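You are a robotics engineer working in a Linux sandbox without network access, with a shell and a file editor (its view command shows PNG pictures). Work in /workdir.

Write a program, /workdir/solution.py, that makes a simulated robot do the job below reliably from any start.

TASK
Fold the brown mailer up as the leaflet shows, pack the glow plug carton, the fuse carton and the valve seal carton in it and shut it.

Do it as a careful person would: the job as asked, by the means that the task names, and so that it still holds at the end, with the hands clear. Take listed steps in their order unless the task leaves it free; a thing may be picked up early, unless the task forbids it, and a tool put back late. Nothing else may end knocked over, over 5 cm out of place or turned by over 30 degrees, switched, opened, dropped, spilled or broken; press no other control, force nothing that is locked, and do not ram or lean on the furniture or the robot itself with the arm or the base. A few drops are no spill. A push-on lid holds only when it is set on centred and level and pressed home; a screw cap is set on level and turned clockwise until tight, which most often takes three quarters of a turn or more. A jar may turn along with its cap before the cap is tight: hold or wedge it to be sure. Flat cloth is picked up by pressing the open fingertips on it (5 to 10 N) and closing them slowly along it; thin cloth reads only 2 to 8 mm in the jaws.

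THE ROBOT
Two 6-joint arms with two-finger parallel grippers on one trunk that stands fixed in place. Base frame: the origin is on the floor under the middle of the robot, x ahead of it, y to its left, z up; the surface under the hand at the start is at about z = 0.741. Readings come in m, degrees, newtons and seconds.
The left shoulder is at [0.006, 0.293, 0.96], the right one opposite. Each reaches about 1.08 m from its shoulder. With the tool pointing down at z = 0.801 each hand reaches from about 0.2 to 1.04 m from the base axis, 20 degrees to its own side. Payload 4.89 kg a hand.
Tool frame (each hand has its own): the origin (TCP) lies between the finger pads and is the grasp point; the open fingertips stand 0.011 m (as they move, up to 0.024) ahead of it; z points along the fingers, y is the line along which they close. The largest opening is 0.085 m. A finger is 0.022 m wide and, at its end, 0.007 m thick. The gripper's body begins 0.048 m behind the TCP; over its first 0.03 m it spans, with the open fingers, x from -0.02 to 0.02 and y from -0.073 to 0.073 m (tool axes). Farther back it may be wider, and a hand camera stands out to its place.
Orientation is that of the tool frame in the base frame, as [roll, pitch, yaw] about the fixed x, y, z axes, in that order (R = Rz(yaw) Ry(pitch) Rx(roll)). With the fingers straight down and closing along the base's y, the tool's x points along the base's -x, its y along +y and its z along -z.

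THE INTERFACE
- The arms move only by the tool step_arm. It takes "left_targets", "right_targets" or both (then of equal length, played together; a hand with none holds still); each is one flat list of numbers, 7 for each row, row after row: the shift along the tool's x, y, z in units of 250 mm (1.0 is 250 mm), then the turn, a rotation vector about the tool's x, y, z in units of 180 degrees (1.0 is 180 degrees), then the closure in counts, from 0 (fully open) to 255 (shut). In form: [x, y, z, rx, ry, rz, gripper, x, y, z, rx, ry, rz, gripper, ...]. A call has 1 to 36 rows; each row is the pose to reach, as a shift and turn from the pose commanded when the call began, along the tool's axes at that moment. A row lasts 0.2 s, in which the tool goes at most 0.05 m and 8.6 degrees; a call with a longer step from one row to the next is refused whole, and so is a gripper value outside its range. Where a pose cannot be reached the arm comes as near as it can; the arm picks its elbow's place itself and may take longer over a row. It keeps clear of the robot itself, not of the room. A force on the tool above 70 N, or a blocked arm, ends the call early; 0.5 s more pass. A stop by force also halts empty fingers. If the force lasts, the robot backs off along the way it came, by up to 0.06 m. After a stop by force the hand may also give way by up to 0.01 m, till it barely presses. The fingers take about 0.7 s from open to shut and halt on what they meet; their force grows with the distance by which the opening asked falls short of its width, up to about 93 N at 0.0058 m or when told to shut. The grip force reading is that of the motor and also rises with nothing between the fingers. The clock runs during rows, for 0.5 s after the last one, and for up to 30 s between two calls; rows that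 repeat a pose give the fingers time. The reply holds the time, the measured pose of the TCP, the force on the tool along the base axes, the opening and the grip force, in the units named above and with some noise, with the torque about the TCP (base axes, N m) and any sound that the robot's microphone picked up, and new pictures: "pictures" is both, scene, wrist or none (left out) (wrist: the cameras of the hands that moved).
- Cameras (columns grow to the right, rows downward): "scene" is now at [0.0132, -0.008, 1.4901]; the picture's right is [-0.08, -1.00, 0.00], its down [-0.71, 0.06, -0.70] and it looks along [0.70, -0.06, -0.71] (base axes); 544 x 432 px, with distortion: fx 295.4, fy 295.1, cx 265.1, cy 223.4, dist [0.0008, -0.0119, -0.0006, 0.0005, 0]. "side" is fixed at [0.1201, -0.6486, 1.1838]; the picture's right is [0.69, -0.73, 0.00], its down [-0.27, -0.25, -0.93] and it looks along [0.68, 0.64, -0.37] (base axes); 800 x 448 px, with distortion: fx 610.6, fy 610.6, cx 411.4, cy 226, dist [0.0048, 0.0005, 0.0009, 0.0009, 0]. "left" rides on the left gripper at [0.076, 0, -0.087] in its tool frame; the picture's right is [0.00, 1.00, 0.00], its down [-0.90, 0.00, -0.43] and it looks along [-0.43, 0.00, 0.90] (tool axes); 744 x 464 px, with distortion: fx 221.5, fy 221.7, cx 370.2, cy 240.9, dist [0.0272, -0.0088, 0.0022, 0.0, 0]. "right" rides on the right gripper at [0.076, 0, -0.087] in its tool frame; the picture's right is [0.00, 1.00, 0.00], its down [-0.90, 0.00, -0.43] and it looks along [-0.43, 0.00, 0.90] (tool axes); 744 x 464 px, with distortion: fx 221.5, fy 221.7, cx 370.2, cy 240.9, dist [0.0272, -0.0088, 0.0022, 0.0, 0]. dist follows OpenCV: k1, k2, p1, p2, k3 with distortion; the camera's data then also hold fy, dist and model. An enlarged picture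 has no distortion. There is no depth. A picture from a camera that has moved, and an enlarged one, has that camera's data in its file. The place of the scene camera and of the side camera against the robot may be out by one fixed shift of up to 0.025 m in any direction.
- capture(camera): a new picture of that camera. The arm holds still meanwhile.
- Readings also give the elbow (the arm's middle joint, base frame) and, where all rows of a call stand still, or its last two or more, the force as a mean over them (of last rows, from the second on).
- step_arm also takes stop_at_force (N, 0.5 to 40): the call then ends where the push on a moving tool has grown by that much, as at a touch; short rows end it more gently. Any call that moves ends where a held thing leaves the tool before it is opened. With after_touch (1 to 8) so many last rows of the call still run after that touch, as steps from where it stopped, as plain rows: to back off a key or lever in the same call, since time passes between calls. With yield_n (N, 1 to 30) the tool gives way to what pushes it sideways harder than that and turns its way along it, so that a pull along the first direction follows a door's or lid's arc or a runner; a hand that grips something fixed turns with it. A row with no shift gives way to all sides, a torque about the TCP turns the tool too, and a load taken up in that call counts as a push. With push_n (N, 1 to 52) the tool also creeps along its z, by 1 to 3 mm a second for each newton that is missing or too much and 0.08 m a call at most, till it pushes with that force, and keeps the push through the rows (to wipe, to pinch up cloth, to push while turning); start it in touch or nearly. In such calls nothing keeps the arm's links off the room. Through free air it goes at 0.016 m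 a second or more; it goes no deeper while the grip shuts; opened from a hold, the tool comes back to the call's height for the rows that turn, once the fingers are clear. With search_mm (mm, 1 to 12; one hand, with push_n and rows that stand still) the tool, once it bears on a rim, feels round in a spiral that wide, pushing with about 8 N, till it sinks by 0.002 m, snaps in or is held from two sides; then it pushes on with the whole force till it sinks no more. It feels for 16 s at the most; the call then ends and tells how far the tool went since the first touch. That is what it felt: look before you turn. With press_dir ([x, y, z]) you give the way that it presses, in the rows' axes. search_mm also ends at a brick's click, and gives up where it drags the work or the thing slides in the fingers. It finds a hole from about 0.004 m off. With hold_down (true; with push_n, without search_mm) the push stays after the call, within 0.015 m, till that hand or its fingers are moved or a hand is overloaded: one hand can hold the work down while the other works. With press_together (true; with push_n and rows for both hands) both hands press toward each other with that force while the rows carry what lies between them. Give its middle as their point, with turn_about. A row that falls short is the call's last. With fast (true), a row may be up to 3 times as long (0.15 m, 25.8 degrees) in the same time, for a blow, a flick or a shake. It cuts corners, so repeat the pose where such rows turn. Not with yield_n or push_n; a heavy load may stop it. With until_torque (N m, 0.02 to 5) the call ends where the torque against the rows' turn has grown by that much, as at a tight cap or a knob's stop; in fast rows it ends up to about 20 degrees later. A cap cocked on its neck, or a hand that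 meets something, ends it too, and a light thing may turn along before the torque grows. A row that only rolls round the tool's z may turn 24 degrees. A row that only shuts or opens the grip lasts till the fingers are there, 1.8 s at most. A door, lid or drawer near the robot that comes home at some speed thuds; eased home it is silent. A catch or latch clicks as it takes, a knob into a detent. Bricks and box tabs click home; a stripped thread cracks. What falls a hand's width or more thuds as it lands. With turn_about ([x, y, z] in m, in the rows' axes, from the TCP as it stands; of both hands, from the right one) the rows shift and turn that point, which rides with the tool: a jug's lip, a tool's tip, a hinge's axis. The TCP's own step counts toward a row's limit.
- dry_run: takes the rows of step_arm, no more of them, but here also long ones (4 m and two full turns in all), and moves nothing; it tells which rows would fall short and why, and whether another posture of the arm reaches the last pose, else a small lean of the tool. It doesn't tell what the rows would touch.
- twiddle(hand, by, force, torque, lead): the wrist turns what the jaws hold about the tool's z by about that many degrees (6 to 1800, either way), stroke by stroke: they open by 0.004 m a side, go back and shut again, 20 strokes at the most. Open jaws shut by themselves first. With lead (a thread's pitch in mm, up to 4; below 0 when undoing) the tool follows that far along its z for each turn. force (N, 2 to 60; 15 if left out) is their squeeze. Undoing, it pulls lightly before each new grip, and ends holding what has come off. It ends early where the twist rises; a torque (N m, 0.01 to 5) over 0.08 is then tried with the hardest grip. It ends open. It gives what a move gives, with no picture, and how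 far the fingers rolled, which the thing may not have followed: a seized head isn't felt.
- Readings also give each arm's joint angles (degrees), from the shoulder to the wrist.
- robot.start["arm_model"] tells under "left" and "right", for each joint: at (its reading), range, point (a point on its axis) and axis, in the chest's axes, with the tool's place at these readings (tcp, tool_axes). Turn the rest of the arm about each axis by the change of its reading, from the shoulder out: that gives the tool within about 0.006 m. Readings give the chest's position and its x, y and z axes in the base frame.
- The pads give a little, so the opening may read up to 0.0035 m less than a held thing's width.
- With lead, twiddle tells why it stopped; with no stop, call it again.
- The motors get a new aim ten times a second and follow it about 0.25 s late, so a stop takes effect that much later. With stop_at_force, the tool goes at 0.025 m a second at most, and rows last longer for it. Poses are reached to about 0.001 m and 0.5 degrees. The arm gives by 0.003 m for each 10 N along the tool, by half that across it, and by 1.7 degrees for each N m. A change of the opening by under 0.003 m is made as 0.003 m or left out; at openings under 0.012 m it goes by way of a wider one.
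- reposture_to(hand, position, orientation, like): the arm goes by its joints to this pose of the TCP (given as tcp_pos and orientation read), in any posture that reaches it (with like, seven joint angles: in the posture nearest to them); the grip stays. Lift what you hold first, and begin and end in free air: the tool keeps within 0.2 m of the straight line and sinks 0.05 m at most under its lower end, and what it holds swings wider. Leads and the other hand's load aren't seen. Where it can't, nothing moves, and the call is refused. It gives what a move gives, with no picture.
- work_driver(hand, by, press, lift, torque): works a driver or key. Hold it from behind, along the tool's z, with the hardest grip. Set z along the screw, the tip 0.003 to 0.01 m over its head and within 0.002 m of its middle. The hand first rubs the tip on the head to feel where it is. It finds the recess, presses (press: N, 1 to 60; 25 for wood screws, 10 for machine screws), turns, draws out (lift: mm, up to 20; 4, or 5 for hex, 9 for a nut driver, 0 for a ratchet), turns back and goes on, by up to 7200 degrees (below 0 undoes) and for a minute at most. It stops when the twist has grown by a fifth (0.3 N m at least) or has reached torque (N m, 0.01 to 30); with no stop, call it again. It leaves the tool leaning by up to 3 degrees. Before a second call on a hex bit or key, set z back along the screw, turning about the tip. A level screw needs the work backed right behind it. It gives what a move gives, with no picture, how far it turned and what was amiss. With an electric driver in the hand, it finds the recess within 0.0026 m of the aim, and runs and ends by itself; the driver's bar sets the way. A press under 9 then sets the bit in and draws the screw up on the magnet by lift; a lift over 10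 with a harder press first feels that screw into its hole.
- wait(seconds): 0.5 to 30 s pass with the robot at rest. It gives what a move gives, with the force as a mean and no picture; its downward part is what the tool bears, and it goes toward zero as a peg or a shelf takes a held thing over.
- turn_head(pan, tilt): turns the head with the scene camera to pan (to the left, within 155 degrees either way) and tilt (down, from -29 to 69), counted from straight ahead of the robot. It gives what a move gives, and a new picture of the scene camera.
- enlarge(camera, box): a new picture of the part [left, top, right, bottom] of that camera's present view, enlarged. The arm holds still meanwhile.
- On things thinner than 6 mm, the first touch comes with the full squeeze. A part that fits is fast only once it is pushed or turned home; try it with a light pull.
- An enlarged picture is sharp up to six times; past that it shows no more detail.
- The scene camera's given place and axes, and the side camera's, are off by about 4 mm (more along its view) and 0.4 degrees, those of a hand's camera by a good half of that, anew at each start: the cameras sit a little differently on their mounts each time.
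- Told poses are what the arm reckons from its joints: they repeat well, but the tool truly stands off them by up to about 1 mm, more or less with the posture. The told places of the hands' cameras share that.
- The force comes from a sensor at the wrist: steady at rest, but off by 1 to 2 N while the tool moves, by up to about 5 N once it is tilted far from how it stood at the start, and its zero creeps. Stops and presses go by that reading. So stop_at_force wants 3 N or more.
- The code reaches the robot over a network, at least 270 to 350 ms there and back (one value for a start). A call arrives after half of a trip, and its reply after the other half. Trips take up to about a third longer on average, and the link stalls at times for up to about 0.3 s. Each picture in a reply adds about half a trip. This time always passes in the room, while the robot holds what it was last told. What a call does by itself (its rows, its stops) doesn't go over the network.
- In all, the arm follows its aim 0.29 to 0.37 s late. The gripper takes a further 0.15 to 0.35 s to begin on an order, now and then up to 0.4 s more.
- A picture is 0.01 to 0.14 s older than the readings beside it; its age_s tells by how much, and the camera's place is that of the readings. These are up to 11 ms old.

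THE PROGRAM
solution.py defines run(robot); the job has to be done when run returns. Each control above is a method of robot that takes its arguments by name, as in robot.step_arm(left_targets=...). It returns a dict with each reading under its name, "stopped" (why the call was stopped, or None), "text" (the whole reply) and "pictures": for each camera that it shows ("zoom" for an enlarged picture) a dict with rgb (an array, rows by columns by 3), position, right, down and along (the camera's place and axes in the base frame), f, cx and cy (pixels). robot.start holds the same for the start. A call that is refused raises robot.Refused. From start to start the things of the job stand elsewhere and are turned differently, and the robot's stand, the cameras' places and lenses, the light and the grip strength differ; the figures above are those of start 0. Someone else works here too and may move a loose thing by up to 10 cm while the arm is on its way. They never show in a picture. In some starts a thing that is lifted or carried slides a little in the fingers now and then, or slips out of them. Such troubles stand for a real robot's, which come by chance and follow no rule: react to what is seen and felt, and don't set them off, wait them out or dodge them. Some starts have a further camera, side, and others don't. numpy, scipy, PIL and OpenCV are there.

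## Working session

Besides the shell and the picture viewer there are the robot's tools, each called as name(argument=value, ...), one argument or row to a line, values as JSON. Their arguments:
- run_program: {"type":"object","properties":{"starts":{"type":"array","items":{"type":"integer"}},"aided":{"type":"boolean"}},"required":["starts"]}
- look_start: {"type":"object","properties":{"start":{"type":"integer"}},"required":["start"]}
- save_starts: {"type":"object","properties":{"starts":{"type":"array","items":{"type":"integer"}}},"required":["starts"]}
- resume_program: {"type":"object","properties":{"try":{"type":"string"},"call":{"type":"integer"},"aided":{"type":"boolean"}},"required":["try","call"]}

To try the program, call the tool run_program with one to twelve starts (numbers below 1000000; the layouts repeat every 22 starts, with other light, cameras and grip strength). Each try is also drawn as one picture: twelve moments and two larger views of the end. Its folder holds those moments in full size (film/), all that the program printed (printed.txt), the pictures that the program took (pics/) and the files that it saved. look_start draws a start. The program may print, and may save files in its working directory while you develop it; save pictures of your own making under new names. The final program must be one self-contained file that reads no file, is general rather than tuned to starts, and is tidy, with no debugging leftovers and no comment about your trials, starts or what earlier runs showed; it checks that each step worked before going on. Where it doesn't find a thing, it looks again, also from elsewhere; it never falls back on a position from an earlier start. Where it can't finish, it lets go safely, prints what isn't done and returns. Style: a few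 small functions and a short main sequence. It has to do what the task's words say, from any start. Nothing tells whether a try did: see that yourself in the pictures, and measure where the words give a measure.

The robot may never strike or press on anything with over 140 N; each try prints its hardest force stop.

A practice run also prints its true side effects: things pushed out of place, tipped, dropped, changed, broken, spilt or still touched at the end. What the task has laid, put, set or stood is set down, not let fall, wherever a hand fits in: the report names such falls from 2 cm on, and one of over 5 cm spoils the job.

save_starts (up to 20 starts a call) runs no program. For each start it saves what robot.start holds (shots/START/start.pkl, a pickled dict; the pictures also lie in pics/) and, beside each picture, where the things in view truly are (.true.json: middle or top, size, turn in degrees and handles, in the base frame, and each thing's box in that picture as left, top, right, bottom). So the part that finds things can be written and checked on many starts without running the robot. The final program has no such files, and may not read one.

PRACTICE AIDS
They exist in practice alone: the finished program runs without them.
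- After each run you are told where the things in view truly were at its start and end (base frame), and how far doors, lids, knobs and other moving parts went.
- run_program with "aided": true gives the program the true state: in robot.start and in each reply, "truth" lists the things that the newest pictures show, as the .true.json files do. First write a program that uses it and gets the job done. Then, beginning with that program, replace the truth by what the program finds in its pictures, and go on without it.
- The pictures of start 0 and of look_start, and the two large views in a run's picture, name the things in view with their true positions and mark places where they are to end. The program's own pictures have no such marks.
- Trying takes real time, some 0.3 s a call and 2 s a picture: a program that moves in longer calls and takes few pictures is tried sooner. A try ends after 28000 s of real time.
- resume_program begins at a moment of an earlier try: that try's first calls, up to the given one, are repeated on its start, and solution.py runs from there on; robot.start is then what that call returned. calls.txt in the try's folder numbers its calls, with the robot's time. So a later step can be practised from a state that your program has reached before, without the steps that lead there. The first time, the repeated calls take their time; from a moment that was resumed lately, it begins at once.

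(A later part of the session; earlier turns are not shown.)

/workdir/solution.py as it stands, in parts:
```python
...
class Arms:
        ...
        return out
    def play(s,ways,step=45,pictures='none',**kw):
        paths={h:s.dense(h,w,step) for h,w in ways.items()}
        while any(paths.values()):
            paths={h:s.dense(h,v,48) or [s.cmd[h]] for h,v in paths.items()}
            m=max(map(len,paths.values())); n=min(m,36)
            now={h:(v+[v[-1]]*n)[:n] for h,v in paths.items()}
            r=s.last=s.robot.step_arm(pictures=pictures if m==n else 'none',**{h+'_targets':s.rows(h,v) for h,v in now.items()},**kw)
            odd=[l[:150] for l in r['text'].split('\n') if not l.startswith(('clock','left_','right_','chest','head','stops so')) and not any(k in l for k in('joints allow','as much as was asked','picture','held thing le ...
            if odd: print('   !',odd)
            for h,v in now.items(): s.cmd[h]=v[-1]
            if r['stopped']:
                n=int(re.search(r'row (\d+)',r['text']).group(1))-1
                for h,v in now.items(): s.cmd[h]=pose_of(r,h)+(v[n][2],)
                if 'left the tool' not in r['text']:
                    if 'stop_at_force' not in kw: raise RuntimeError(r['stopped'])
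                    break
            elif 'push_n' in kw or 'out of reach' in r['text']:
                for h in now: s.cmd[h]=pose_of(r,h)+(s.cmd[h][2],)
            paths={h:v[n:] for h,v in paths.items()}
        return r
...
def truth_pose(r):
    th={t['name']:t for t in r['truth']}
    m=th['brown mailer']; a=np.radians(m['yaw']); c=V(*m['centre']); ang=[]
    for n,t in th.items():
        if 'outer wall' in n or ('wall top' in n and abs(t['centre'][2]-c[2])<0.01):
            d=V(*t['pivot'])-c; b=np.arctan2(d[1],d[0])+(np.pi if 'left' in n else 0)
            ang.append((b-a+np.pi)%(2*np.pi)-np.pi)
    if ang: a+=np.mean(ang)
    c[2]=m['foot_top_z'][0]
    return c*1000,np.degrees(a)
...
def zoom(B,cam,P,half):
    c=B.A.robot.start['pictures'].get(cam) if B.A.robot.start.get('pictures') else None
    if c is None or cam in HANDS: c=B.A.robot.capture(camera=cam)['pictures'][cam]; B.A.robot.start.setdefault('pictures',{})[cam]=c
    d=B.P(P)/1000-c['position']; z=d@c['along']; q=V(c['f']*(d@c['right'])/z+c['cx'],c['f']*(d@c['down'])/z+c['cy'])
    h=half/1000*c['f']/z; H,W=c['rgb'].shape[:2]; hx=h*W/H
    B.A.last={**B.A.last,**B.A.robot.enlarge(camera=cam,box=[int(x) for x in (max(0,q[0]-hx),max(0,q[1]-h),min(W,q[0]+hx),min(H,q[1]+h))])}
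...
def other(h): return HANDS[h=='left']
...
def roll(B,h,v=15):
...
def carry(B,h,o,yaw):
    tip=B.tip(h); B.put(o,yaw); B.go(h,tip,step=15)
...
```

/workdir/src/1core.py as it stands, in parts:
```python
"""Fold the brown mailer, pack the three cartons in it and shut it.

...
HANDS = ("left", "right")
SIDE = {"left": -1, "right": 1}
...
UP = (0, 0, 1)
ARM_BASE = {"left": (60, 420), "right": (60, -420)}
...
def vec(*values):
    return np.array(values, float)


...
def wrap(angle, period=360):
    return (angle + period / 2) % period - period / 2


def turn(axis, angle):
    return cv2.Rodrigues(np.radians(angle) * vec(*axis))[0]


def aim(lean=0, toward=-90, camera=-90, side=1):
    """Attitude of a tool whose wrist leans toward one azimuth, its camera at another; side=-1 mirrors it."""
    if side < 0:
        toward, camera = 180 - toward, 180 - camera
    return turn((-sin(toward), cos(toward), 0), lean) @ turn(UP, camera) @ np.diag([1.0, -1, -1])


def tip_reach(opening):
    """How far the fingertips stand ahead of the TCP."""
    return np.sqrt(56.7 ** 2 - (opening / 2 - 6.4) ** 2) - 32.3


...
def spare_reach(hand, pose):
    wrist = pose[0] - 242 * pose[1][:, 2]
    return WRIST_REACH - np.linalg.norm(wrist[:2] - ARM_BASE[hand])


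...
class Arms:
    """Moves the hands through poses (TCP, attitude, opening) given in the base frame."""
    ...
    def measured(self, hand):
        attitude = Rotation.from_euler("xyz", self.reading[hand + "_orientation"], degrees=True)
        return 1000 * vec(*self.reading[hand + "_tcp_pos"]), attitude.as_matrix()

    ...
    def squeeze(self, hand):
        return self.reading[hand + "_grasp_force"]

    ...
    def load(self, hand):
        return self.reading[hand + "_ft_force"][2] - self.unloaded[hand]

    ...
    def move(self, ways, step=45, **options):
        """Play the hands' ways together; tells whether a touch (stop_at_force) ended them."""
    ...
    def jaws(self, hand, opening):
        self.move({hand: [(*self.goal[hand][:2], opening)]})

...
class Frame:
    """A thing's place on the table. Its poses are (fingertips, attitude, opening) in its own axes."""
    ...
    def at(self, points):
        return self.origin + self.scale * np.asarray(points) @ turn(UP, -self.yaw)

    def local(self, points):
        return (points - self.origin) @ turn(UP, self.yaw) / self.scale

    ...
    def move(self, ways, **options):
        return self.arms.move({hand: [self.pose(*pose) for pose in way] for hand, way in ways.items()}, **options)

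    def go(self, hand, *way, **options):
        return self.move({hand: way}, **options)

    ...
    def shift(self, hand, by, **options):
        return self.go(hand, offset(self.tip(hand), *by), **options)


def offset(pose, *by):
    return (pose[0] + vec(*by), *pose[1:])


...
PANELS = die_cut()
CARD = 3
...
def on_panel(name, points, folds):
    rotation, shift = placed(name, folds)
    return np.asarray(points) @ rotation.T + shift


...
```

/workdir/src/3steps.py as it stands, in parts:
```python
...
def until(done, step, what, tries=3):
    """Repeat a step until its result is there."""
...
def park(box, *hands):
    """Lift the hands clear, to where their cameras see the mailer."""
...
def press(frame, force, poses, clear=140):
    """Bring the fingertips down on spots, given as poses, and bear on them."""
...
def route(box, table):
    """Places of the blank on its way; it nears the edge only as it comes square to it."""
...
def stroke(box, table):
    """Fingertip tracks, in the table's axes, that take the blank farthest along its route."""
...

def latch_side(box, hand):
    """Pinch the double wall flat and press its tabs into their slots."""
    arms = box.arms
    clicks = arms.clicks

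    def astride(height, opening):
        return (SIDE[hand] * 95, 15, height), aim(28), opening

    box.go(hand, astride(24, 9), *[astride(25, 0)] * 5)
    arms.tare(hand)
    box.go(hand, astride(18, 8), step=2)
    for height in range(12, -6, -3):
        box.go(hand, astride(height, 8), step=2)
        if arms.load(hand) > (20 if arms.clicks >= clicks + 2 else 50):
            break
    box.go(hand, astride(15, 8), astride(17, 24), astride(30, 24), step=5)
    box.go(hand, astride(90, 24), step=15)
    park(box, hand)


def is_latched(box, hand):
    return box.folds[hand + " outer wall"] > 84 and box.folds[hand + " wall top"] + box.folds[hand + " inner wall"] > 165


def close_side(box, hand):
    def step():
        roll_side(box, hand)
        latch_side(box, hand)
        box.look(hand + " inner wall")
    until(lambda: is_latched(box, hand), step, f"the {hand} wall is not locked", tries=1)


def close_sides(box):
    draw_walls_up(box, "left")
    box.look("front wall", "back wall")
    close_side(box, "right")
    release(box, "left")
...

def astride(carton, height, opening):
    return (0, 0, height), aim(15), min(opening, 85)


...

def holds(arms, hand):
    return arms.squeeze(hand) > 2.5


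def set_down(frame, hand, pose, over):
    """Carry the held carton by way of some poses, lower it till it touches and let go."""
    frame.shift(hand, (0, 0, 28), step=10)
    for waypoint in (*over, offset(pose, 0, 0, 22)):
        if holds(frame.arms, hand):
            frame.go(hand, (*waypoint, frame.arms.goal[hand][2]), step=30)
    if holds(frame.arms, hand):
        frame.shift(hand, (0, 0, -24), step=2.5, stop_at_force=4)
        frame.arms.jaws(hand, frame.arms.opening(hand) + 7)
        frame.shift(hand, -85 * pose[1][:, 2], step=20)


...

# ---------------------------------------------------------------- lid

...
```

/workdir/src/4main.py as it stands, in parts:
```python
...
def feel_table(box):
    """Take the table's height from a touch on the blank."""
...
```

```bash
cd /workdir && python3 - <<'E'
s=open('src/3steps.py').read()
a=s.index("def set_down("); b=s.index("# ---------------------------------------------------------------- lid")
s=s[:a]+'''def carry(frame, hand, *way):
    for pose in way:
        if holds(frame.arms, hand):
            frame.go(hand, (*pose, frame.arms.goal[hand][2]), step=30)


def set_down(frame, hand, pose):
    """Lower the held carton until it touches, then let go."""
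    carry(frame, hand, offset(pose, 0, 0, 28))
    if holds(frame.arms, hand):
        frame.shift(hand, (0, 0, -30), step=3, stop_at_force=4)
        frame.arms.jaws(hand, frame.arms.opening(hand) + 7)
        frame.shift(hand, -85 * pose[1][:, 2], step=20)


def handle(carton, box, deliver):
    """One go at getting hold of a carton and delivering it; ends with a look at the result."""
    hand = "left" if carton.origin[1] > box.origin[1] else "right"
    outward = carton.origin[:2] - ARM_BASE[hand]
    line = Frame(box.arms, carton.origin, np.degrees(np.arctan2(outward[1], outward[0])) - 90)
    carton.yaw = line.yaw + wrap(carton.yaw - line.yaw, 180)
    spare = spare_reach(hand, carton.pose(*astride(0, 85)))
    if spare < 0:
        draw_nearer(line, hand, carton.size[2], 40 - spare)
    elif take(carton, hand):
        deliver(hand)
    park(box, hand)
    box.look_for_cartons()


def clear_way(box, table):
    """Set aside the cartons that lie where the blank has to go."""
    def gaps(points):
        return cdist(points, np.vstack([place.at(OUTLINE) for place in route(box, table)])).min(axis=1)

    def in_way():
        return [carton for carton in box.cartons if gaps(carton.footprint()).min() < 18]

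    def aside(carton, hand):
        others = [other.origin for other in box.cartons if other is not carton]
        room = np.minimum(gaps(table.spots) - carton.size[1] / 2 - 45, cdist(table.spots, others).min(axis=1) - 115)
        spot = table.spots[np.argmax(10 * np.minimum(room, 0) - np.linalg.norm(table.spots - carton.origin, axis=1))]
        set_down(table, hand, (table.local(spot) + (0, 0, 6), aim(15)))

    def step():
        carton = in_way()[0]
        handle(carton, box, lambda hand: aside(carton, hand))
    until(lambda: not in_way(), step, "a carton lies in the blank's way", tries=8)


def put_in(carton, box, hand):
    """The two short cartons lie side by side on the floor and the long one across them."""
    side = CARTONS[carton.name][1]
    if side:
        pose = ((side * (61 - carton.size[0] / 2), 3, CARD + 9), turn((0, 1, 0), -8 * side) @ aim(15))
    else:
        layer = max(other.size[2] for other in box.cartons if other is not carton)
        pose = ((0, -14, CARD + layer + 5), aim(15, 0, 0, SIDE[hand]))
    beside = vec(SIDE[hand] * 240, -20, 36), pose[1]
    carry(box, hand, beside)
    box.look()
    carry(box, hand, offset(beside, 0, 0, 62), offset(pose, -12 * side, 0, 98 - pose[0][2]))
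    set_down(box, hand, pose)


def pack(box):
    box.look_for_cartons()
    for carton in box.cartons:
        until(lambda: box.contains(carton), lambda: handle(carton, box, lambda hand: put_in(carton, box, hand)),
              f"the {carton.name} carton is not packed", tries=7)


'''+s[b:]
a=s.index("def astride(carton"); b=s.index("def holds(")
s=s[:a]+'''def astride(height, opening):
    return (0, 0, height), aim(15), min(opening, 85)


def draw_nearer(line, hand, height, distance):
    """Slide a far carton toward the arm with the fingertips."""
    press(line, 5, {hand: ((0, 0, height), aim(40))}, clear=100)
    line.shift(hand, (0, -distance, 0), step=10)
    line.shift(hand, (0, 0, 20), step=10)
    line.go(hand, ((0, -100 - distance, 200), aim(15), 85))


def take(carton, hand):
    """Close in on a carton by feel, since a quick or hard grip dents it, and lift it. Tells whether it is held."""
    arms, planned = carton.arms, carton.origin
    carton.go(hand, offset(astride(200, 85), 0, -35, 0), astride(60, 85), astride(60, 85))
    if not carton.look(hand) or np.linalg.norm(carton.origin - planned) > 15:
        return False
    width, _, height = carton.size
    carton.go(hand, astride(height + 10, width + 20))
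    if carton.go(hand, astride(7, width + 20), step=4, stop_at_force=5):
        return False
    carton.go(hand, astride(6, width + 6), step=0.15)
    for opening in width + np.arange(4, -9, -2):
        if arms.squeeze(hand) < 5:
            arms.jaws(hand, opening)
    carton.shift(hand, (0, 0, 30), step=10)
    return holds(arms, hand)


'''+s[b:]
s=s.replace("def astride(height, opening):\n        return (SIDE[hand] * 95","def on_wall(height, opening):\n        return (SIDE[hand] * 95")
a=s.index("def latch_side"); b=s.index("def is_latched")
s=s[:a]+s[a:b].replace("astride(","on_wall(")+s[b:]
open('src/3steps.py','w').write(s)
E
cat > src/2stub.py <<'E'
CARTONS = {"valve seal": (140, -1), "fuse": (355, 1), "glow plug": (50, 0)}
OUTLINE = np.array([(*p,0) for *_,o in PANELS.values() for a,b in zip(o,np.roll(o,-1,0)) for p in np.linspace(a,b,int(np.linalg.norm(np.subtract(a,b))/15)+2)])
def project(c,P):
    d=P/1000-c['position']; return np.stack([d@c['right'],d@c['down']],-1)/(d@c['along'])[:,None]*c['f']+(c['cx'],c['cy'])
def close_up(robot,P):
    c=SCENE(robot); q=project(c,P); H,W=c['rgb'].shape[:2]
    lo,hi=np.maximum(q.min(0)-10,0),np.minimum(q.max(0)+10,(W,H))
    return robot.enlarge(camera='scene',box=[int(x) for x in (*lo,*hi)])
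class Carton(Frame):
    def __init__(s,arms,name): s.arms=arms; s.name=name; s.scale=1; s.yaw=-90
    def footprint(s): return s.at(np.array([(u,v,0) for u in (-.5,0,.5) for v in (-.5,-.25,0,.25,.5)])*s.size)
    def look(s,hand):
        true_carton(s,shots('carton',[s.arms.robot.capture(camera=hand)],s)); return True
class Mailer(Frame):
    def corners(s): return s.at(np.vstack([on_panel(n,np.c_[p[3],np.zeros(len(p[3]))],s.folds) for n,p in PANELS.items()]))
    def look(s,*free):
        R=s.arms.robot; P=s.corners()
        if free: P=np.vstack([P,s.at([(u,v,z) for u in(-160,160) for v,z in((-90,0),(120,250))])])
        true_box(s,shots('box',[close_up(R,P)]+[R.capture(camera=h) for h in HANDS],s,free))
    def contains(s,c): return (np.abs(s.local(c.origin)[:2])<(80,50)).all()
    def look_for_cartons(s):
        T=shots('overview',overview(s.arms),s); true_box(s,T)
        for c in s.cartons: true_carton(c,T)
def overview(arms):
    F=Frame(arms,(560,0,1070),-90)
    F.move({h:[((SIDE[h]*200,0,0),aim(22),85)]*3 for h in HANDS})
    return [arms.robot.capture(camera=h) for h in ('scene',)+HANDS]
def survey(arms):
    box=Mailer(arms,(0,0,0),0); box.folds=dict.fromkeys(PANELS,0); box.cartons=[Carton(arms,n) for n in CARTONS]
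    rs=overview(arms); T=shots('overview',rs,box); true_box(box,T); z=box.origin[2]=T['brown mailer']['foot_top_z'][0]*1000
    feel_table(box); log('table felt %.1f true %.1f'%(box.origin[2],z)); box.look()
    F=Frame(arms,(min(box.origin[0],800),*box.origin[1:]),-90)
    F.move({h:[((SIDE[h]*150,0,200),aim(15,0,0,SIDE[h]),85)]*3 for h in HANDS})
    shots('calib',[arms.robot.capture(camera=h) for h in HANDS],box)
    box.look_for_cartons()
    x=np.arange(480,780.); y=np.arange(-400,401,8.); best=(0,)
    for k in np.arange(-0.2,0.2,0.004):
        P=np.stack(np.broadcast_arrays(x[:,None]+k*y,y,box.origin[2]),-1); g=[]
        for r,h in zip(rs[1:],HANDS):
            c=r['pictures'][h]; q=project_old(c,P).astype(np.float32)
            g.append(cv2.remap(np.log(c['rgb'].astype(np.float32)+8),q[...,0],q[...,1],cv2.INTER_LINEAR,borderValue=(np.nan,)*3).mean(-1))
        g=np.concatenate(g,1); step=np.nan_to_num(np.clip(g[4:]-g[:-4],-0.6,0.6)).mean(1); i=step.argmax(); best=max(best,(step[i],x[i+2],k))
    _,x0,k=best; y=np.clip(box.origin[1],-50,50); log('edge',best)
    table=Frame(arms,(x0+k*y,y,box.origin[2]),-90-np.degrees(np.arctan(k)))
    table.spots=table.at([(u+y,v,0) for u in range(-380,460,20) for v in range(80,240,20)])
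    return box,table
def project_old(cam,P):
    d=np.asarray(P,float)/1000-cam['position']; z=np.maximum(d@cam['along'],1e-3)
    x,y=d@cam['right']/z,d@cam['down']/z
    k=cam.get('dist')
    if k is not None:
        r2=np.minimum(x*x+y*y,4.5); s=1+k[0]*r2+k[1]*r2**2+k[4]*r2**3
        x,y=x*s+2*k[2]*x*y+k[3]*(r2+2*x*x), y*s+k[2]*(r2+2*y*y)+2*k[3]*x*y
    return np.clip(np.stack([cam['f']*x+cam['cx'],cam.get('fy',cam['f'])*y+cam['cy']],-1),-9999,9999)


E
cat > src/9dev.py <<'E'


# ---------------------------------------------------------------- development only
import pickle, sys, time, traceback
np.set_printoptions(precision=1, suppress=True, linewidth=220)
DEV=dict(call=0,log=[],shots=[],scene=None)
def short(n): return ''.join(w[0] for w in n.split())
def log(*a):
    with open('log.txt','a') as f: print(*a,file=f)
def where():
    f=sys._getframe(1); out=[]
    while f and f.f_code.co_name not in('run','job'):
        if f.f_code.co_name not in('send','dev_send','move','go','shift','sweep','until','<lambda>','step','shots','jaws','look','dev_look'): out.append(f.f_code.co_name)
        f=f.f_back
    return '<'.join(out[:2])
def SCENE(robot):
    if DEV['scene'] is None: DEV['scene']=(robot.start.get('pictures') or {}).get('scene') or robot.capture(camera='scene')['pictures']['scene']
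    return DEV['scene']
class Counted:
    def __init__(s,robot): s.r=robot; s.start=robot.start; s.Refused=robot.Refused
    def __getattr__(s,n):
        def f(**k):
            r=getattr(s.r,n)(**k); DEV['call']+=1; r['call']=DEV['call']; return r
        return f
plain_send=Arms.send
def dev_send(s,batch,**o):
    n=plain_send(s,batch,**o); r=s.reading; B=DEV.get('box'); t=f"{DEV['call']} {r['clock']:.0f}s {where()}"
    for h in HANDS:
        F=vec(*r[h+'_ft_force'])
        if B is not None and (h in batch or np.abs(F).max()>7):
            p,R=s.measured(h); w=s.opening(h)
            t+=f" | {h[0]} {B.local(p+R[:,2]*tip_reach(w))} F{(F@turn(UP,B.yaw)).round().astype(int)}"+(f' w{w:.1f} g{s.squeeze(h):.0f}' if w>0.5 else '')
    odd=[l[:170] for l in r['text'].split('\n') if not l.startswith(('clock','left_','right_','chest','head','stops so')) and not any(k in l for k in('joints allow','as much as was asked'))]
    log(t,*(['!!']+odd if odd else [])); return n
Arms.send=dev_send
def shots(kind,replies,thing,free=()):
    T={t['name']:t for r in replies for t in r.get('truth') or []}
    if isinstance(thing,Mailer): DEV['box']=thing
    pics=[{**{k:v for k,v in c.items() if k!='rgb'},'name':n,'png':cv2.imencode('.png',c['rgb'])[1]} for r in replies for n,c in r['pictures'].items()]
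    with open('shots.pkl','ab') as f:
        pickle.dump(dict(kind=kind,call=DEV['call'],where=where(),free=free,truth=T,pics=pics,reading={k:v for k,v in thing.arms.reading.items() if k not in('pictures','text','truth')},
            prior={k:v for k,v in vars(thing).items() if k not in('arms','cartons')}),f)
    return T
def true_pose(T):
    m=T['brown mailer']; a=np.radians(m['yaw']); c=vec(*m['centre']); ang=[]
    for n,t in T.items():
        if 'outer wall' in n or ('wall top' in n and abs(t['centre'][2]-c[2])<0.01):
            d=vec(*t['pivot'])-c; b=np.arctan2(d[1],d[0])+(np.pi if 'left' in n else 0)
            ang.append((b-a+np.pi)%(2*np.pi)-np.pi)
    return c*1000,np.degrees(a+np.clip(np.mean(ang or [0]),-0.008,0.008))
def true_box(B,T):
    if 'brown mailer' not in T: log('   mailer not in truth'); c,yaw=B.origin,B.yaw
    else: c,yaw=true_pose(T)
    d=B.local(c); dy=wrap(yaw-B.yaw); B.origin=vec(*c[:2],B.origin[2]); B.yaw=yaw
    now={n[13:]:t['now'] for n,t in T.items() if 'now' in t}
    log(f"{DEV['call']}    LOOK {where()} moved {d} {dy:.1f}",*[f'{short(n)}={a:.0f}' for n,a in sorted(now.items()) if abs(a-B.folds[n])>1.5])
    B.folds.update(now)
def true_carton(C,T):
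    t=T.get(C.name+' carton')
    if t is None: log('   no truth for',C.name); return
    L,W,H=vec(*t['size'])*1000; C.size=vec(W,L,H); o=vec(*t['centre'][:2],t['foot_top_z'][0])*1000; C.yaw+=wrap(t['yaw']-90-C.yaw,180)
    if np.linalg.norm(o-getattr(C,'origin',0))>1.5: log('   carton',C.name,DEV['box'].local(o),round(C.yaw-DEV['box'].yaw),C.size,'tilt',t['tilt'])
    C.origin=o
job=run
def run(robot):
    try: job(Counted(robot))
    except Exception: print(traceback.format_exc()[-700:])
    B=DEV['box']; print(*[f'{short(n)}={a:.0f}' for n,a in B.folds.items() if abs(a-90)>4 and n!='floor'])
E
cat > mk.sh <<'E'
cd /workdir/src; cat 1core.py 2stub.py 3steps.py 4main.py 9dev.py > ../solution.py
E
sh mk.sh; python3 -m pyflakes solution.py 2>/dev/null | head; python3 -c "
exec(open('solution.py').read())
L=pickle.load(open('tmp/lay.pkl','rb'))
for S,l in L.items():
    box=Frame(None,l['o'],l['yaw']); y=np.clip(box.origin[1],-50,50); table=Frame(None,(l['x0']+l['k']*y,y,box.origin[2]),-90-np.degrees(l['k'])); out=[]
    sw=np.vstack([p.at(OUTLINE) for p in route(box,table)]); way=[]
    for n,(c,yw,sz) in l['C'].items():
        C=Carton(None,n); C.origin=vec(*c[:2],box.origin[2]); C.yaw=yw-90; C.size=sz[[1,0,2]]
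        if cdist(C.footprint(),sw).min()<18: way.append(n)
    for i in range(5):
        t=stroke(box,table); n=len(t['left']); out.append((n,box.local(table.at(t['left'][0]))[:2].round().tolist(),box.local(table.at(t['right'][0]))[:2].round().tolist())); box=route(box,table)[n-1]
        if n==31: break
    print(S,way,out)
"
```

```text
0 [] [(31, [-133.0, -0.0], [115.0, 180.0])]
1 [] [(31, [-115.0, 180.0], [208.0, -0.0])]
2 [] [(31, [-115.0, 180.0], [133.0, -0.0])]
3 [] [(31, [-208.0, -0.0], [115.0, 180.0])]
4 ['valv'] [(31, [-120.0, 88.0], [120.0, 88.0])]
5 [] [(31, [-208.0, -0.0], [115.0, 180.0])]
6 [] [(31, [-120.0, 88.0], [120.0, 88.0])]
7 ['valv'] [(31, [-133.0, -0.0], [115.0, 180.0])]
8 [] [(31, [-115.0, 180.0], [133.0, -0.0])]
9 [] [(31, [-115.0, 180.0], [208.0, -0.0])]
10 ['fuse'] [(31, [-115.0, 180.0], [133.0, 0.0])]
11 [] [(31, [-120.0, 88.0], [120.0, 88.0])]
12 [] [(31, [-120.0, 88.0], [208.0, -0.0])]
13 ['fuse', 'valv'] [(31, [-208.0, -0.0], [120.0, 88.0])]
14 ['glow'] [(17, [-0.0, 265.0], [-133.0, -0.0]), (31, [-115.0, 180.0], [133.0, 0.0])]
15 [] [(31, [-120.0, 88.0], [120.0, 88.0])]
16 ['glow'] [(20, [0.0, -91.0], [-0.0, 180.0]), (31, [-133.0, -0.0], [115.0, 180.0])]
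17 [] [(31, [-208.0, -0.0], [115.0, 180.0])]
18 ['fuse'] [(31, [-208.0, 0.0], [115.0, 180.0])]
19 [] [(31, [-133.0, 0.0], [115.0, 180.0])]
20 ['valv'] [(31, [-120.0, 88.0], [120.0, 88.0])]
21 ['glow', 'fuse'] [(31, [-115.0, 180.0], [208.0, -0.0])]
```

run_program(
  starts=[0,14,16,21],
  aided=true,
)

```text
start 0: the program ran to its end; ended at 250 s after 119 calls; force stops 0; side effects: post box on the floor; picture: runs/036_start0/film.png
truly, at the start (base frame, m): brown mailer middle [0.791, -0.131, 0.742], turned -135.0 degrees; glow plug carton middle [0.711, 0.307, 0.749], turned 31.0 degrees; brown mailer inside top [0.793, -0.134, 0.744], turned -135.0 degrees; fuse carton middle [0.719, -0.392, 0.748], turned -118.0 degrees; valve seal carton middle [0.875, -0.433, 0.749], turned -66.0 degrees; brown mailer right inner wall middle [0.644, -0.279, 0.742], turned to 0.0 degrees (shut 90.0, open 0.0); brown mailer right wall top middle [0.67, -0.252, 0.742], turned to 0.0 degrees (shut 90.0, open 0.0); brown mailer right outer wall middle [0.697, -0.225, 0.742], turned to -0.0 degrees (shut 90.0, open 0.0); brown mailer right back ear middle [0.769, -0.28, 0.742], turned to 0.0 degrees (shut 90.0, open 0.0); brown mailer right lid wing middle [0.839, -0.338, 0.742], turned to 0.0 degrees (shut 90.0, open 0.0); brown mailer front wall middle [0.726, -0.067, 0.742], turned to 0.0 degrees (shut 90.0, open 0.0); brown mailer right front ear middle [0.642, -0.153, 0.742], turned to -0.0 degrees (shut 90.0, open 0.0); brown mailer left front ear middle [0.812, 0.017, 0.742], turned to -0.0 degrees (shut 90.0, open 0.0)
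truly, at the end (base frame, m): brown mailer middle [0.374, 0.059, 0.072], turned -148.0 degrees; glow plug carton middle [0.711, 0.307, 0.749], turned 31.0 degrees; brown mailer inside top [0.375, 0.056, 0.069], turned -148.0 degrees; fuse carton middle [0.719, -0.392, 0.748], turned -118.0 degrees; valve seal carton middle [0.875, -0.433, 0.749], turned -66.0 degrees
truly, parts that move: brown mailer right inner wall turns from 90 (shut) to 0 (open) degrees: 0 at the start, 0 to 0.4 on the way, 0.4 at the end; brown mailer right wall top turns from 90 (shut) to 0 (open) degrees: 0 at the start, 0 to 0.6 on the way, 0.6 at the end; brown mailer right outer wall turns from 90 (shut) to 0 (open) degrees: -0 at the start, -5.1 to 1.4 on the way, -5.1 at the end; brown mailer right back ear turns from 90 (shut) to 0 (open) degrees: 0 at the start, -14.8 to 0 on the way, -0.2 at the end; brown mailer right lid wing turns from 90 (shut) to 0 (open) degrees: 0 at the start, -0.2 to 1.5 on the way, 1.4 at the end; brown mailer front wall turns from 90 (shut) to 0 (open) degrees: 0 at the start, -3.8 to 6.2 on the way, 6.1 at the end; brown mailer right front ear turns from 90 (shut) to 0 (open) degrees: -0 at the start, -1.5 to 1.3 on the way, 1.2 at the end; brown mailer left front ear turns from 90 (shut) to 0 (open) degrees: -0 at the start, -1 to 1.2 on the way, 1.2 at the end
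Not done: the blank lies where the hands cannot move it
fw=1 bw=-0 l=0 tf=-0 lfe=1 lbe=-0 low=0 lwt=0 liw=0 llw=-1 rfe=1 rbe=-0 row=-0 rwt=0 riw=0 rlw=1

start 14: the program ran to its end; ended at 272 s after 139 calls; force stops 0; side effects: none; picture: runs/036_start14/film.png
truly, at the start (base frame, m): brown mailer middle [0.868, 0.075, 0.741], turned 60.0 degrees; glow plug carton middle [0.846, 0.332, 0.748], turned -77.0 degrees; brown mailer inside top [0.864, 0.077, 0.742], turned 60.0 degrees; fuse carton middle [0.764, -0.259, 0.748], turned -75.0 degrees; valve seal carton middle [0.956, -0.307, 0.748], turned -37.0 degrees; brown mailer tuck flap middle [0.637, 0.208, 0.741], turned to -0.0 degrees (shut 90.0, open 0.0); brown mailer lid middle [0.711, 0.166, 0.741], turned to -0.0 degrees (shut 90.0, open 0.0); brown mailer right lid wing middle [0.768, 0.263, 0.741], turned to 0.0 degrees (shut 90.0, open 0.0); brown mailer left inner wall middle [0.764, -0.105, 0.741], turned to 0.0 degrees (shut 90.0, open 0.0); brown mailer left lid wing middle [0.655, 0.068, 0.741], turned to 0.0 degrees (shut 90.0, open 0.0); brown mailer left wall top middle [0.782, -0.073, 0.741], turned to 0.0 degrees (shut 90.0, open 0.0); brown mailer back wall middle [0.789, 0.121, 0.741], turned to -0.0 degrees (shut 90.0, open 0.0); brown mailer left back ear middle [0.73, 0.016, 0.741], turned to 0.0 degrees (shut 90.0, open 0.0); brown mailer right back ear middle [0.85, 0.224, 0.741], turned to 0.0 degrees (shut 90.0, open 0.0); brown mailer left outer wall middle [0.801, -0.04, 0.741], turned to -0.0 degrees (shut 90.0, open 0.0); brown mailer left front ear middle [0.885, -0.073, 0.741], turned to -0.0 degrees (shut 90.0, open 0.0)
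truly, at the end (base frame, m): brown mailer middle [0.763, -0.012, 0.741], turned -15.0 degrees; glow plug carton middle [0.836, -0.365, 0.748], turned 4.0 degrees; brown mailer inside top [0.764, -0.008, 0.743], turned -15.0 degrees; fuse carton middle [0.764, -0.259, 0.748], turned -75.0 degrees; valve seal carton middle [0.956, -0.307, 0.748], turned -37.0 degrees; brown mailer left front ear middle [0.624, -0.068, 0.741], turned to 0.0 degrees (shut 90.0, open 0.0); brown mailer left lid wing middle [0.699, 0.191, 0.741], turned to 0.0 degrees (shut 90.0, open 0.0); brown mailer front wall middle [0.74, -0.1, 0.741], turned to 0.0 degrees (shut 90.0, open 0.0); brown mailer tuck flap middle [0.83, 0.246, 0.741], turned to 0.0 degrees (shut 90.0, open 0.0); brown mailer left back ear middle [0.669, 0.105, 0.741], turned to 0.1 degrees (shut 90.0, open 0.0); brown mailer left outer wall middle [0.634, 0.022, 0.741], turned to 0.0 degrees (shut 90.0, open 0.0); brown mailer lid middle [0.808, 0.163, 0.741], turned to -0.0 degrees (shut 90.0, open 0.0); brown mailer right front ear middle [0.856, -0.129, 0.741], turned to 0.1 degrees (shut 90.0, open 0.0); brown mailer left wall top middle [0.597, 0.031, 0.741], turned to -0.0 degrees (shut 90.0, open 0.0); brown mailer left inner wall middle [0.561, 0.041, 0.741], turned to 0.2 degrees (shut 90.0, open 0.0); brown mailer back wall middle [0.786, 0.076, 0.741], turned to -0.0 degrees (shut 90.0, open 0.0)
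truly, parts that move: brown mailer tuck flap turns from 90 (shut) to 0 (open) degrees: -0 at the start, -0 to 0.1 on the way, 0 at the end; brown mailer lid turns from 90 (shut) to 0 (open) degrees: -0 at the start, -0 to -0 on the way, -0 at the end; brown mailer right lid wing turns from 90 (shut) to 0 (open) degrees: 0 at the start, 0 to 0.1 on the way, 0.1 at the end; brown mailer left inner wall turns from 90 (shut) to 0 (open) degrees: 0 at the start, 0 to 0.2 on the way, 0.2 at the end; brown mailer left lid wing turns from 90 (shut) to 0 (open) degrees: 0 at the start, 0 to 0.2 on the way, 0 at the end; brown mailer left wall top turns from 90 (shut) to 0 (open) degrees: 0 at the start, -0.2 to 0.2 on the way, -0 at the end; brown mailer back wall turns from 90 (shut) to 0 (open) degrees: -0 at the start, -0 to -0 on the way, -0 at the end; brown mailer left back ear turns from 90 (shut) to 0 (open) degrees: 0 at the start, 0 to 0.1 on the way, 0.1 at the end
Not done: the blank is not at the table's edge
fw=0 bw=-0 l=-0 tf=0 lfe=0 lbe=0 low=0 lwt=-0 liw=0 llw=0 rfe=0 rbe=0 row=-0 rwt=0 riw=0 rlw=0

start 16: the program ran to its end; ended at 380 s after 191 calls; force stops 0; side effects: none; picture: runs/036_start16/film.png
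truly, at the start (base frame, m): brown mailer middle [0.81, -0.209, 0.738], turned 135.0 degrees; glow plug carton middle [0.834, 0.135, 0.746], turned -128.0 degrees; brown mailer inside top [0.807, -0.212, 0.739], turned 135.0 degrees; fuse carton middle [0.796, -0.557, 0.745], turned -92.0 degrees; valve seal carton middle [1.021, -0.54, 0.745], turned 58.0 degrees; brown mailer right inner wall middle [0.663, -0.062, 0.738], turned to 0.0 degrees (shut 90.0, open 0.0); brown mailer right wall top middle [0.689, -0.088, 0.738], turned to -0.0 degrees (shut 90.0, open 0.0); brown mailer right outer wall middle [0.716, -0.115, 0.738], turned to -0.0 degrees (shut 90.0, open 0.0); brown mailer tuck flap middle [0.622, -0.397, 0.738], turned to -0.0 degrees (shut 90.0, open 0.0); brown mailer right front ear middle [0.789, -0.06, 0.738], turned to -0.0 degrees (shut 90.0, open 0.0); brown mailer right lid wing middle [0.603, -0.257, 0.738], turned to 0.0 degrees (shut 90.0, open 0.0); brown mailer right back ear middle [0.662, -0.187, 0.738], turned to 0.0 degrees (shut 90.0, open 0.0); brown mailer lid middle [0.683, -0.336, 0.738], turned to -0.0 degrees (shut 90.0, open 0.0); brown mailer left lid wing middle [0.763, -0.416, 0.738], turned to 0.0 degrees (shut 90.0, open 0.0); brown mailer back wall middle [0.746, -0.273, 0.738], turned to -0.0 degrees (shut 90.0, open 0.0); brown mailer front wall middle [0.874, -0.145, 0.738], turned to 0.0 degrees (shut 90.0, open 0.0)
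truly, at the end (base frame, m): brown mailer middle [0.766, -0.003, 0.738], turned -43.0 degrees; glow plug carton middle [0.905, 0.233, 0.746], turned 173.0 degrees; brown mailer inside top [0.768, 0.0, 0.739], turned -43.0 degrees; fuse carton middle [0.796, -0.557, 0.745], turned -92.0 degrees; valve seal carton middle [1.021, -0.54, 0.745], turned 58.0 degrees; brown mailer front wall middle [0.704, -0.068, 0.744], turned to 10.6 degrees (shut 90.0, open 0.0); brown mailer right lid wing middle [0.933, 0.011, 0.842], turned to 0.1 degrees (shut 90.0, open 0.0); brown mailer left front ear middle [0.617, 0.015, 0.743], turned to -1.5 degrees (shut 90.0, open 0.0); brown mailer lid middle [0.85, 0.088, 0.842], turned to 1.9 degrees (shut 90.0, open 0.0); brown mailer right back ear middle [0.904, -0.03, 0.765], turned to -0.2 degrees (shut 90.0, open 0.0); brown mailer back wall middle [0.817, 0.053, 0.767], turned to 56.1 degrees (shut 90.0, open 0.0); brown mailer right outer wall middle [0.862, -0.094, 0.738], turned to 0.0 degrees (shut 90.0, open 0.0); brown mailer left outer wall middle [0.669, 0.088, 0.738], turned to 0.1 degrees (shut 90.0, open 0.0); brown mailer tuck flap middle [0.881, 0.121, 0.915], turned to 0.5 degrees (shut 90.0, open 0.0); brown mailer right wall top middle [0.89, -0.119, 0.738], turned to 0.0 degrees (shut 90.0, open 0.0); brown mailer right front ear middle [0.792, -0.15, 0.744], turned to -0.1 degrees (shut 90.0, open 0.0)
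truly, parts that move: brown mailer right inner wall turns from 90 (shut) to 0 (open) degrees: 0 at the start, 0 to 0 on the way, -0 at the end; brown mailer right wall top turns from 90 (shut) to 0 (open) degrees: -0 at the start, -0 to -0 on the way, 0 at the end; brown mailer right outer wall turns from 90 (shut) to 0 (open) degrees: -0 at the start, -0.1 to 0.4 on the way, 0 at the end; brown mailer tuck flap turns from 90 (shut) to 0 (open) degrees: -0 at the start, -0 to 1.7 on the way, 0.5 at the end; brown mailer right front ear turns from 90 (shut) to 0 (open) degrees: -0 at the start, -1.6 to -0 on the way, -0.1 at the end; brown mailer right lid wing turns from 90 (shut) to 0 (open) degrees: 0 at the start, -1.4 to 1 on the way, 0.1 at the end; brown mailer right back ear turns from 90 (shut) to 0 (open) degrees: 0 at the start, -13.4 to 0.1 on the way, -0.2 at the end; brown mailer lid turns from 90 (shut) to 0 (open) degrees: -0 at the start, -4.4 to 9 on the way, 1.9 at the end
Not done: the back wall is not raised
fw=11 bw=56 l=2 tf=0 lfe=-2 lbe=-0 low=0 lwt=0 liw=-0 llw=-1 rfe=-0 rbe=-0 row=0 rwt=0 riw=-0 rlw=0

start 21: the program ran to its end; ended at 399 s after 194 calls; force stops 0; side effects: none; picture: runs/036_start21/film.png
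truly, at the start (base frame, m): brown mailer middle [0.759, -0.09, 0.746], turned -64.0 degrees; glow plug carton middle [0.7, 0.256, 0.754], turned -106.0 degrees; brown mailer inside top [0.762, -0.088, 0.748], turned -64.0 degrees; fuse carton middle [0.728, -0.357, 0.752], turned -170.0 degrees; valve seal carton middle [1.036, -0.225, 0.753], turned -25.0 degrees; brown mailer right front ear middle [0.73, -0.237, 0.746], turned to -0.0 degrees (shut 90.0, open 0.0); brown mailer left inner wall middle [0.668, 0.097, 0.746], turned to 0.0 degrees (shut 90.0, open 0.0); brown mailer left wall top middle [0.684, 0.064, 0.746], turned to 0.0 degrees (shut 90.0, open 0.0); brown mailer left front ear middle [0.626, -0.021, 0.746], turned to -0.0 degrees (shut 90.0, open 0.0); brown mailer right inner wall middle [0.849, -0.278, 0.746], turned to 0.0 degrees (shut 90.0, open 0.0); brown mailer left outer wall middle [0.701, 0.03, 0.746], turned to -0.0 degrees (shut 90.0, open 0.0); brown mailer right wall top middle [0.833, -0.244, 0.746], turned to 0.0 degrees (shut 90.0, open 0.0); brown mailer right outer wall middle [0.816, -0.21, 0.746], turned to -0.0 degrees (shut 90.0, open 0.0); brown mailer front wall middle [0.677, -0.13, 0.746], turned to 0.0 degrees (shut 90.0, open 0.0); brown mailer left back ear middle [0.787, 0.057, 0.746], turned to 0.0 degrees (shut 90.0, open 0.0)
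truly, at the end (base frame, m): brown mailer middle [0.727, -0.005, 0.746], turned -45.0 degrees; glow plug carton middle [0.712, 0.3, 0.754], turned -180.0 degrees; brown mailer inside top [0.73, -0.002, 0.748], turned -45.0 degrees; fuse carton middle [0.732, -0.4, 0.752], turned -180.0 degrees; valve seal carton middle [1.036, -0.225, 0.753], turned -25.0 degrees; brown mailer right lid wing middle [0.891, 0.0, 0.853], turned to 0.1 degrees (shut 90.0, open 0.0); brown mailer front wall middle [0.664, -0.069, 0.755], turned to 14.9 degrees (shut 90.0, open 0.0); brown mailer lid middle [0.811, 0.079, 0.854], turned to 4.4 degrees (shut 90.0, open 0.0); brown mailer right back ear middle [0.865, -0.037, 0.775], turned to 0.6 degrees (shut 90.0, open 0.0); brown mailer left front ear middle [0.58, 0.017, 0.755], turned to -0.9 degrees (shut 90.0, open 0.0); brown mailer back wall middle [0.78, 0.048, 0.776], turned to 57.8 degrees (shut 90.0, open 0.0); brown mailer left outer wall middle [0.633, 0.089, 0.747], turned to 0.1 degrees (shut 90.0, open 0.0); brown mailer tuck flap middle [0.839, 0.107, 0.929], turned to 0.4 degrees (shut 90.0, open 0.0); brown mailer left back ear middle [0.694, 0.132, 0.775], turned to 0.7 degrees (shut 90.0, open 0.0); brown mailer right outer wall middle [0.822, -0.099, 0.747], turned to 0.0 degrees (shut 90.0, open 0.0); brown mailer left wall top middle [0.606, 0.115, 0.747], turned to -0.0 degrees (shut 90.0, open 0.0)
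truly, parts that move: brown mailer right front ear turns from 90 (shut) to 0 (open) degrees: -0 at the start, -1.6 to 0.6 on the way, 0.5 at the end; brown mailer left inner wall turns from 90 (shut) to 0 (open) degrees: 0 at the start, 0 to 0 on the way, -0 at the end; brown mailer left wall top turns from 90 (shut) to 0 (open) degrees: 0 at the start, 0 to 0 on the way, -0 at the end; brown mailer left front ear turns from 90 (shut) to 0 (open) degrees: -0 at the start, -0.9 to 0.7 on the way, -0.9 at the end; brown mailer right inner wall turns from 90 (shut) to 0 (open) degrees: 0 at the start, 0 to 0.1 on the way, 0 at the end; brown mailer left outer wall turns from 90 (shut) to 0 (open) degrees: -0 at the start, -0 to 2.4 on the way, 0.1 at the end; brown mailer right wall top turns from 90 (shut) to 0 (open) degrees: 0 at the start, 0 to 0 on the way, -0 at the end; brown mailer right outer wall turns from 90 (shut) to 0 (open) degrees: -0 at the start, -0 to 1.2 on the way, 0 at the end
Not done: the back wall is not raised
fw=15 bw=58 l=4 tf=0 lfe=-1 lbe=1 low=0 lwt=-0 liw=-0 llw=-0 rfe=-1 rbe=1 row=0 rwt=-0 riw=0 rlw=0
```

```bash
cd /workdir; ls runs/036_start0; cat > lg.sh <<'E'
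# lg.sh RUN START FROM TO [pattern]
f=$(find /workdir/runs/$1_start$2 -name log.txt); awk -v a=${3:-0} -v b=${4:-99999} '{ if ($1+0>0) n=$1+0; if (n>=a && n<=b) print }' $f | grep -E "${5:-.}" | grep -v "park<[^!]*$" | sed -E 's/\[ +/[/g; s/ +/ /g; s/\. / /g; s/\.\]/]/g' | cut -c1-${6:-210}
E
sh lg.sh 036 0 0 62; echo; sh lg.sh 036 14 0 200 'LOOK|carton [a-z]|!!|felt'
```

```text
calls.txt
film
film.png
log.txt
pics
printed.txt
shots.pkl
solution.py
1 2s overview<survey
4 LOOK true_box<survey moved [791 -131 742] -135.0
5 7s feel_table<survey | r [0.2 -0.4 22.5] F[-1 0 0]
6 10s feel_table<survey | r [-0.1 -0.5 5.6] F[0 -1 1]
7 12s bear<feel_table | r [0.6 0.1 5.5] F[0 0 3]
8 13s bear<feel_table | r [0.5 0.2 5.4] F[1 -1 5]
9 14s bear<feel_table | r [0.3 0.3 5.3] F[1 -1 7]
10 16s release<feel_table | r [0.3 0.2 31.7] F[-1 1 0]
table felt 740.4 true 741.0
14 LOOK true_box<survey moved [0.7 0.7 1.6] 0.0
15 25s survey | l [-106 -106.5 199.8] F[0 0 0] w85.2 g0 | r [105.9 105.4 199.4] F[0 -1 0] w85.2 g0
18 30s overview<look_for_cartons | l [-71.2 -398.5 330.1] F[0 0 0] w85.2 g0 | r [211.5 -115.1 330.7] F[-1 0 0] w85.2 g0
21 LOOK true_box<look_for_cartons moved [0 0 1.6] 0.0
 carton valve seal [153.4 272.2 0.6] -21 [47 58 16] tilt 0
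 carton fuse [234.8 132.9 0.6] 107 [45 70 15] tilt 0
 carton glow plug [-253.9 -367 0.6] 76 [32 112 17] tilt 0
edge (np.float32(0.56696916), np.float64(578.0), np.float64(0.056000000000000216))
22 36s press<drag_blank | l [-133.3 -0.2 19.9] F[1 -1 2] | r [115 179.1 20.2] F[-1 -1 0]
23 37s press<drag_blank | l [-133.6 0.2 7.5] F[0 0 3] | r [114.8 179.3 7.7] F[0 -1 4]
24 39s bear<press | l [-133.5 0 7.2] F[0 0 6] | r [114.8 179.3 7.4] F[0 -2 7]
25 40s bear<press | l [-133.5 0 7 ] F[0 -1 10]
26 47s drag_blank<lay_at_edge | l [-47.1 -251.5 6.8] F[-1 0 12] | r [18.2 47.1 7.5] F[1 2 4]
27 49s release<drag_blank | l [-133.3 -0.2 32 ] F[0 -1 0] | r [113.7 178.8 34.2] F[-1 0 0]
31 LOOK true_box<drag_blank moved [-7.5 -0.5 1.6] -1.1
32 57s get_under_lid<fold_back_wall | l [-42.6 -64.6 31.6] F[-1 -2 1] w80.1 g0 | r [190.5 259.6 45.8] F[-1 -3 1]
33 60s get_under_lid<fold_back_wall | l [-42.9 -64 11.5] F[-1 -1 3] w80.1 g0
34 62s get_under_lid<fold_back_wall | r [60.5 259.3 37.6] F[-1 -2 0]
35 64s get_under_lid<fold_back_wall | l [-42.8 -64.4 8.8] F[0 -3 5] w80.1 g1
36 67s get_under_lid<fold_back_wall | l [-28.9 -34.7 10.6] F[-1 -5 16] w80.7 g5
37 69s bear<get_under_lid | l [-29 -34.6 10.4] F[-1 -3 22] w80.7 g6
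38 70s bear<get_under_lid | l [-29 -34.6 10.5] F[-1 -4 29] w81.3 g9
39 76s fold_back_wall<raise_walls | l [-29.7 -34.4 10.3] F[-4 -2 29] w81.3 g9 | r [62.4 20.9 192.9] F[6 -3 11]
40 82s fold_back_wall<raise_walls | l [-29.5 -34.9 10.4] F[-3 -4 29] w81.3 g10 | r [61.6 19.7 41.5] F[2 5 10]
41 87s fold_back_wall<raise_walls | l [-29 -35.6 10.3] F[-1 -5 29] w81.3 g11 | r [59.8 125.1 99.9] F[-1 -4 0]
42 89s fold_back_wall<raise_walls | l [-28.8 -35.5 10.3] F[-1 -6 29] w81.3 g12 | r [190.2 125 99.1] F[-1 -4 1]
43 90s fold_back_wall<raise_walls | l [-29.5 -34 21.6] F[-2 -2 0] w80.1 g1 !! stopped in row 3 (left hand): the held thing left the tool; the commanded pose is now the measured one
44 92s fold_back_wall<raise_walls | l [-28.5 -35.1 23 ] F[-1 -2 1] w80.1 g0 | r [190.3 124.4 99.7] F[-1 -4 0]
45 93s fold_back_wall<raise_walls | l [-28.8 -65.5 53 ] F[-2 -1 0] w80.1 g0
49 LOOK true_box<fold_back_wall moved [6.1 -1.5 1.6] 5.2 lbe=-2
50 102s press<drag_blank | l [-120.1 88.3 19.6] F[0 -1 1] | r [120.1 87.4 20.5] F[-1 0 -1]
51 104s press<drag_blank | l [-120.5 88.2 7.1] F[-2 -1 5] | r [120.1 87.1 8 ] F[-2 0 3]
52 105s bear<press | l [-120.5 88.1 6.8] F[-2 -2 9] | r [120.1 87.1 7.8] F[-1 0 6]
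53 112s drag_blank<lay_at_edge | l [-113.5 97.6 6.9] F[-4 -5 9] | r [126.9 82.1 7.8] F[-4 2 5]
54 113s release<drag_blank | l [-120.4 87.5 33.3] F[0 0 1] | r [120.2 87.2 35.1] F[-1 0 -1]
58 LOOK true_box<drag_blank moved [0.8 -5.1 46.6] 0.2 lbe=-0
59 121s press<drag_blank | l [-118.9 88.9 20.9] F[-1 -1 1] | r [120.3 87.5 20 ] F[-1 0 0]
60 123s press<drag_blank | l [-118.9 88.9 7.4] F[0 -1 2] | r [120.3 88 7.4] F[-1 0 4]
61 124s bear<press | l [-118.9 88.9 7.1] F[0 0 7] | r [120.3 87.9 7.3] F[-1 -1 5]
62 125s bear<press | l [-118.9 88.9 6.9] F[-1 -1 9] | r [120.3 87.9 7.2] F[-1 -1 7]

4 LOOK true_box<survey moved [868 75 741] 59.6
table felt 738.9 true 739.0
13 LOOK true_box<survey moved [0 0 2.1] 0.6
20 LOOK true_box<look_for_cartons moved [0 0 2.1] -0.6
 carton valve seal [-285.1 -269 0.1] -187 [50 61 18] tilt 0
 carton fuse [-340.8 -79.1 0.1] -225 [43 66 16] tilt 0
 carton glow plug [210.6 148.9 0.1] -227 [32 110 17] tilt 0
31 55s carry<set_down | l [-237.9 -106 34.1] F[0 1 -1] w31.6 g13 !! left hand out of reach, approached as far as the arm can: row 18 (row 18: joint 3 at its end (1 is at the shoulder); short by 0.007 m and 1.0 
39 LOOK true_box<look_for_cartons moved [0 0 2.1] 0.0
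 carton glow plug [-236.8 -106.2 0.1] -166 [32 110 17] tilt 2
58 LOOK true_box<look_for_cartons moved [0 0 2.1] 0.0
 carton glow plug [-395.8 -194.8 0.1] -146 [32 110 17] tilt 0
68 LOOK true_box<drag_blank moved [61.7 54 2.1] 64.0
78 LOOK true_box<drag_blank moved [56.6 99.2 2.1] 90.3
88 LOOK true_box<drag_blank moved [108.3 29.3 2.1] 57.5
99 LOOK true_box<drag_blank moved [80 74.9 2.1] 71.8
109 LOOK true_box<drag_blank moved [74 84.6 2.1] 76.0
119 LOOK true_box<drag_blank moved [73.5 78.6 2.1] 73.7
129 LOOK true_box<drag_blank moved [73.1 73.6 2.1] 71.8
139 LOOK true_box<drag_blank moved [73 71.6 2.1] 70.8
```

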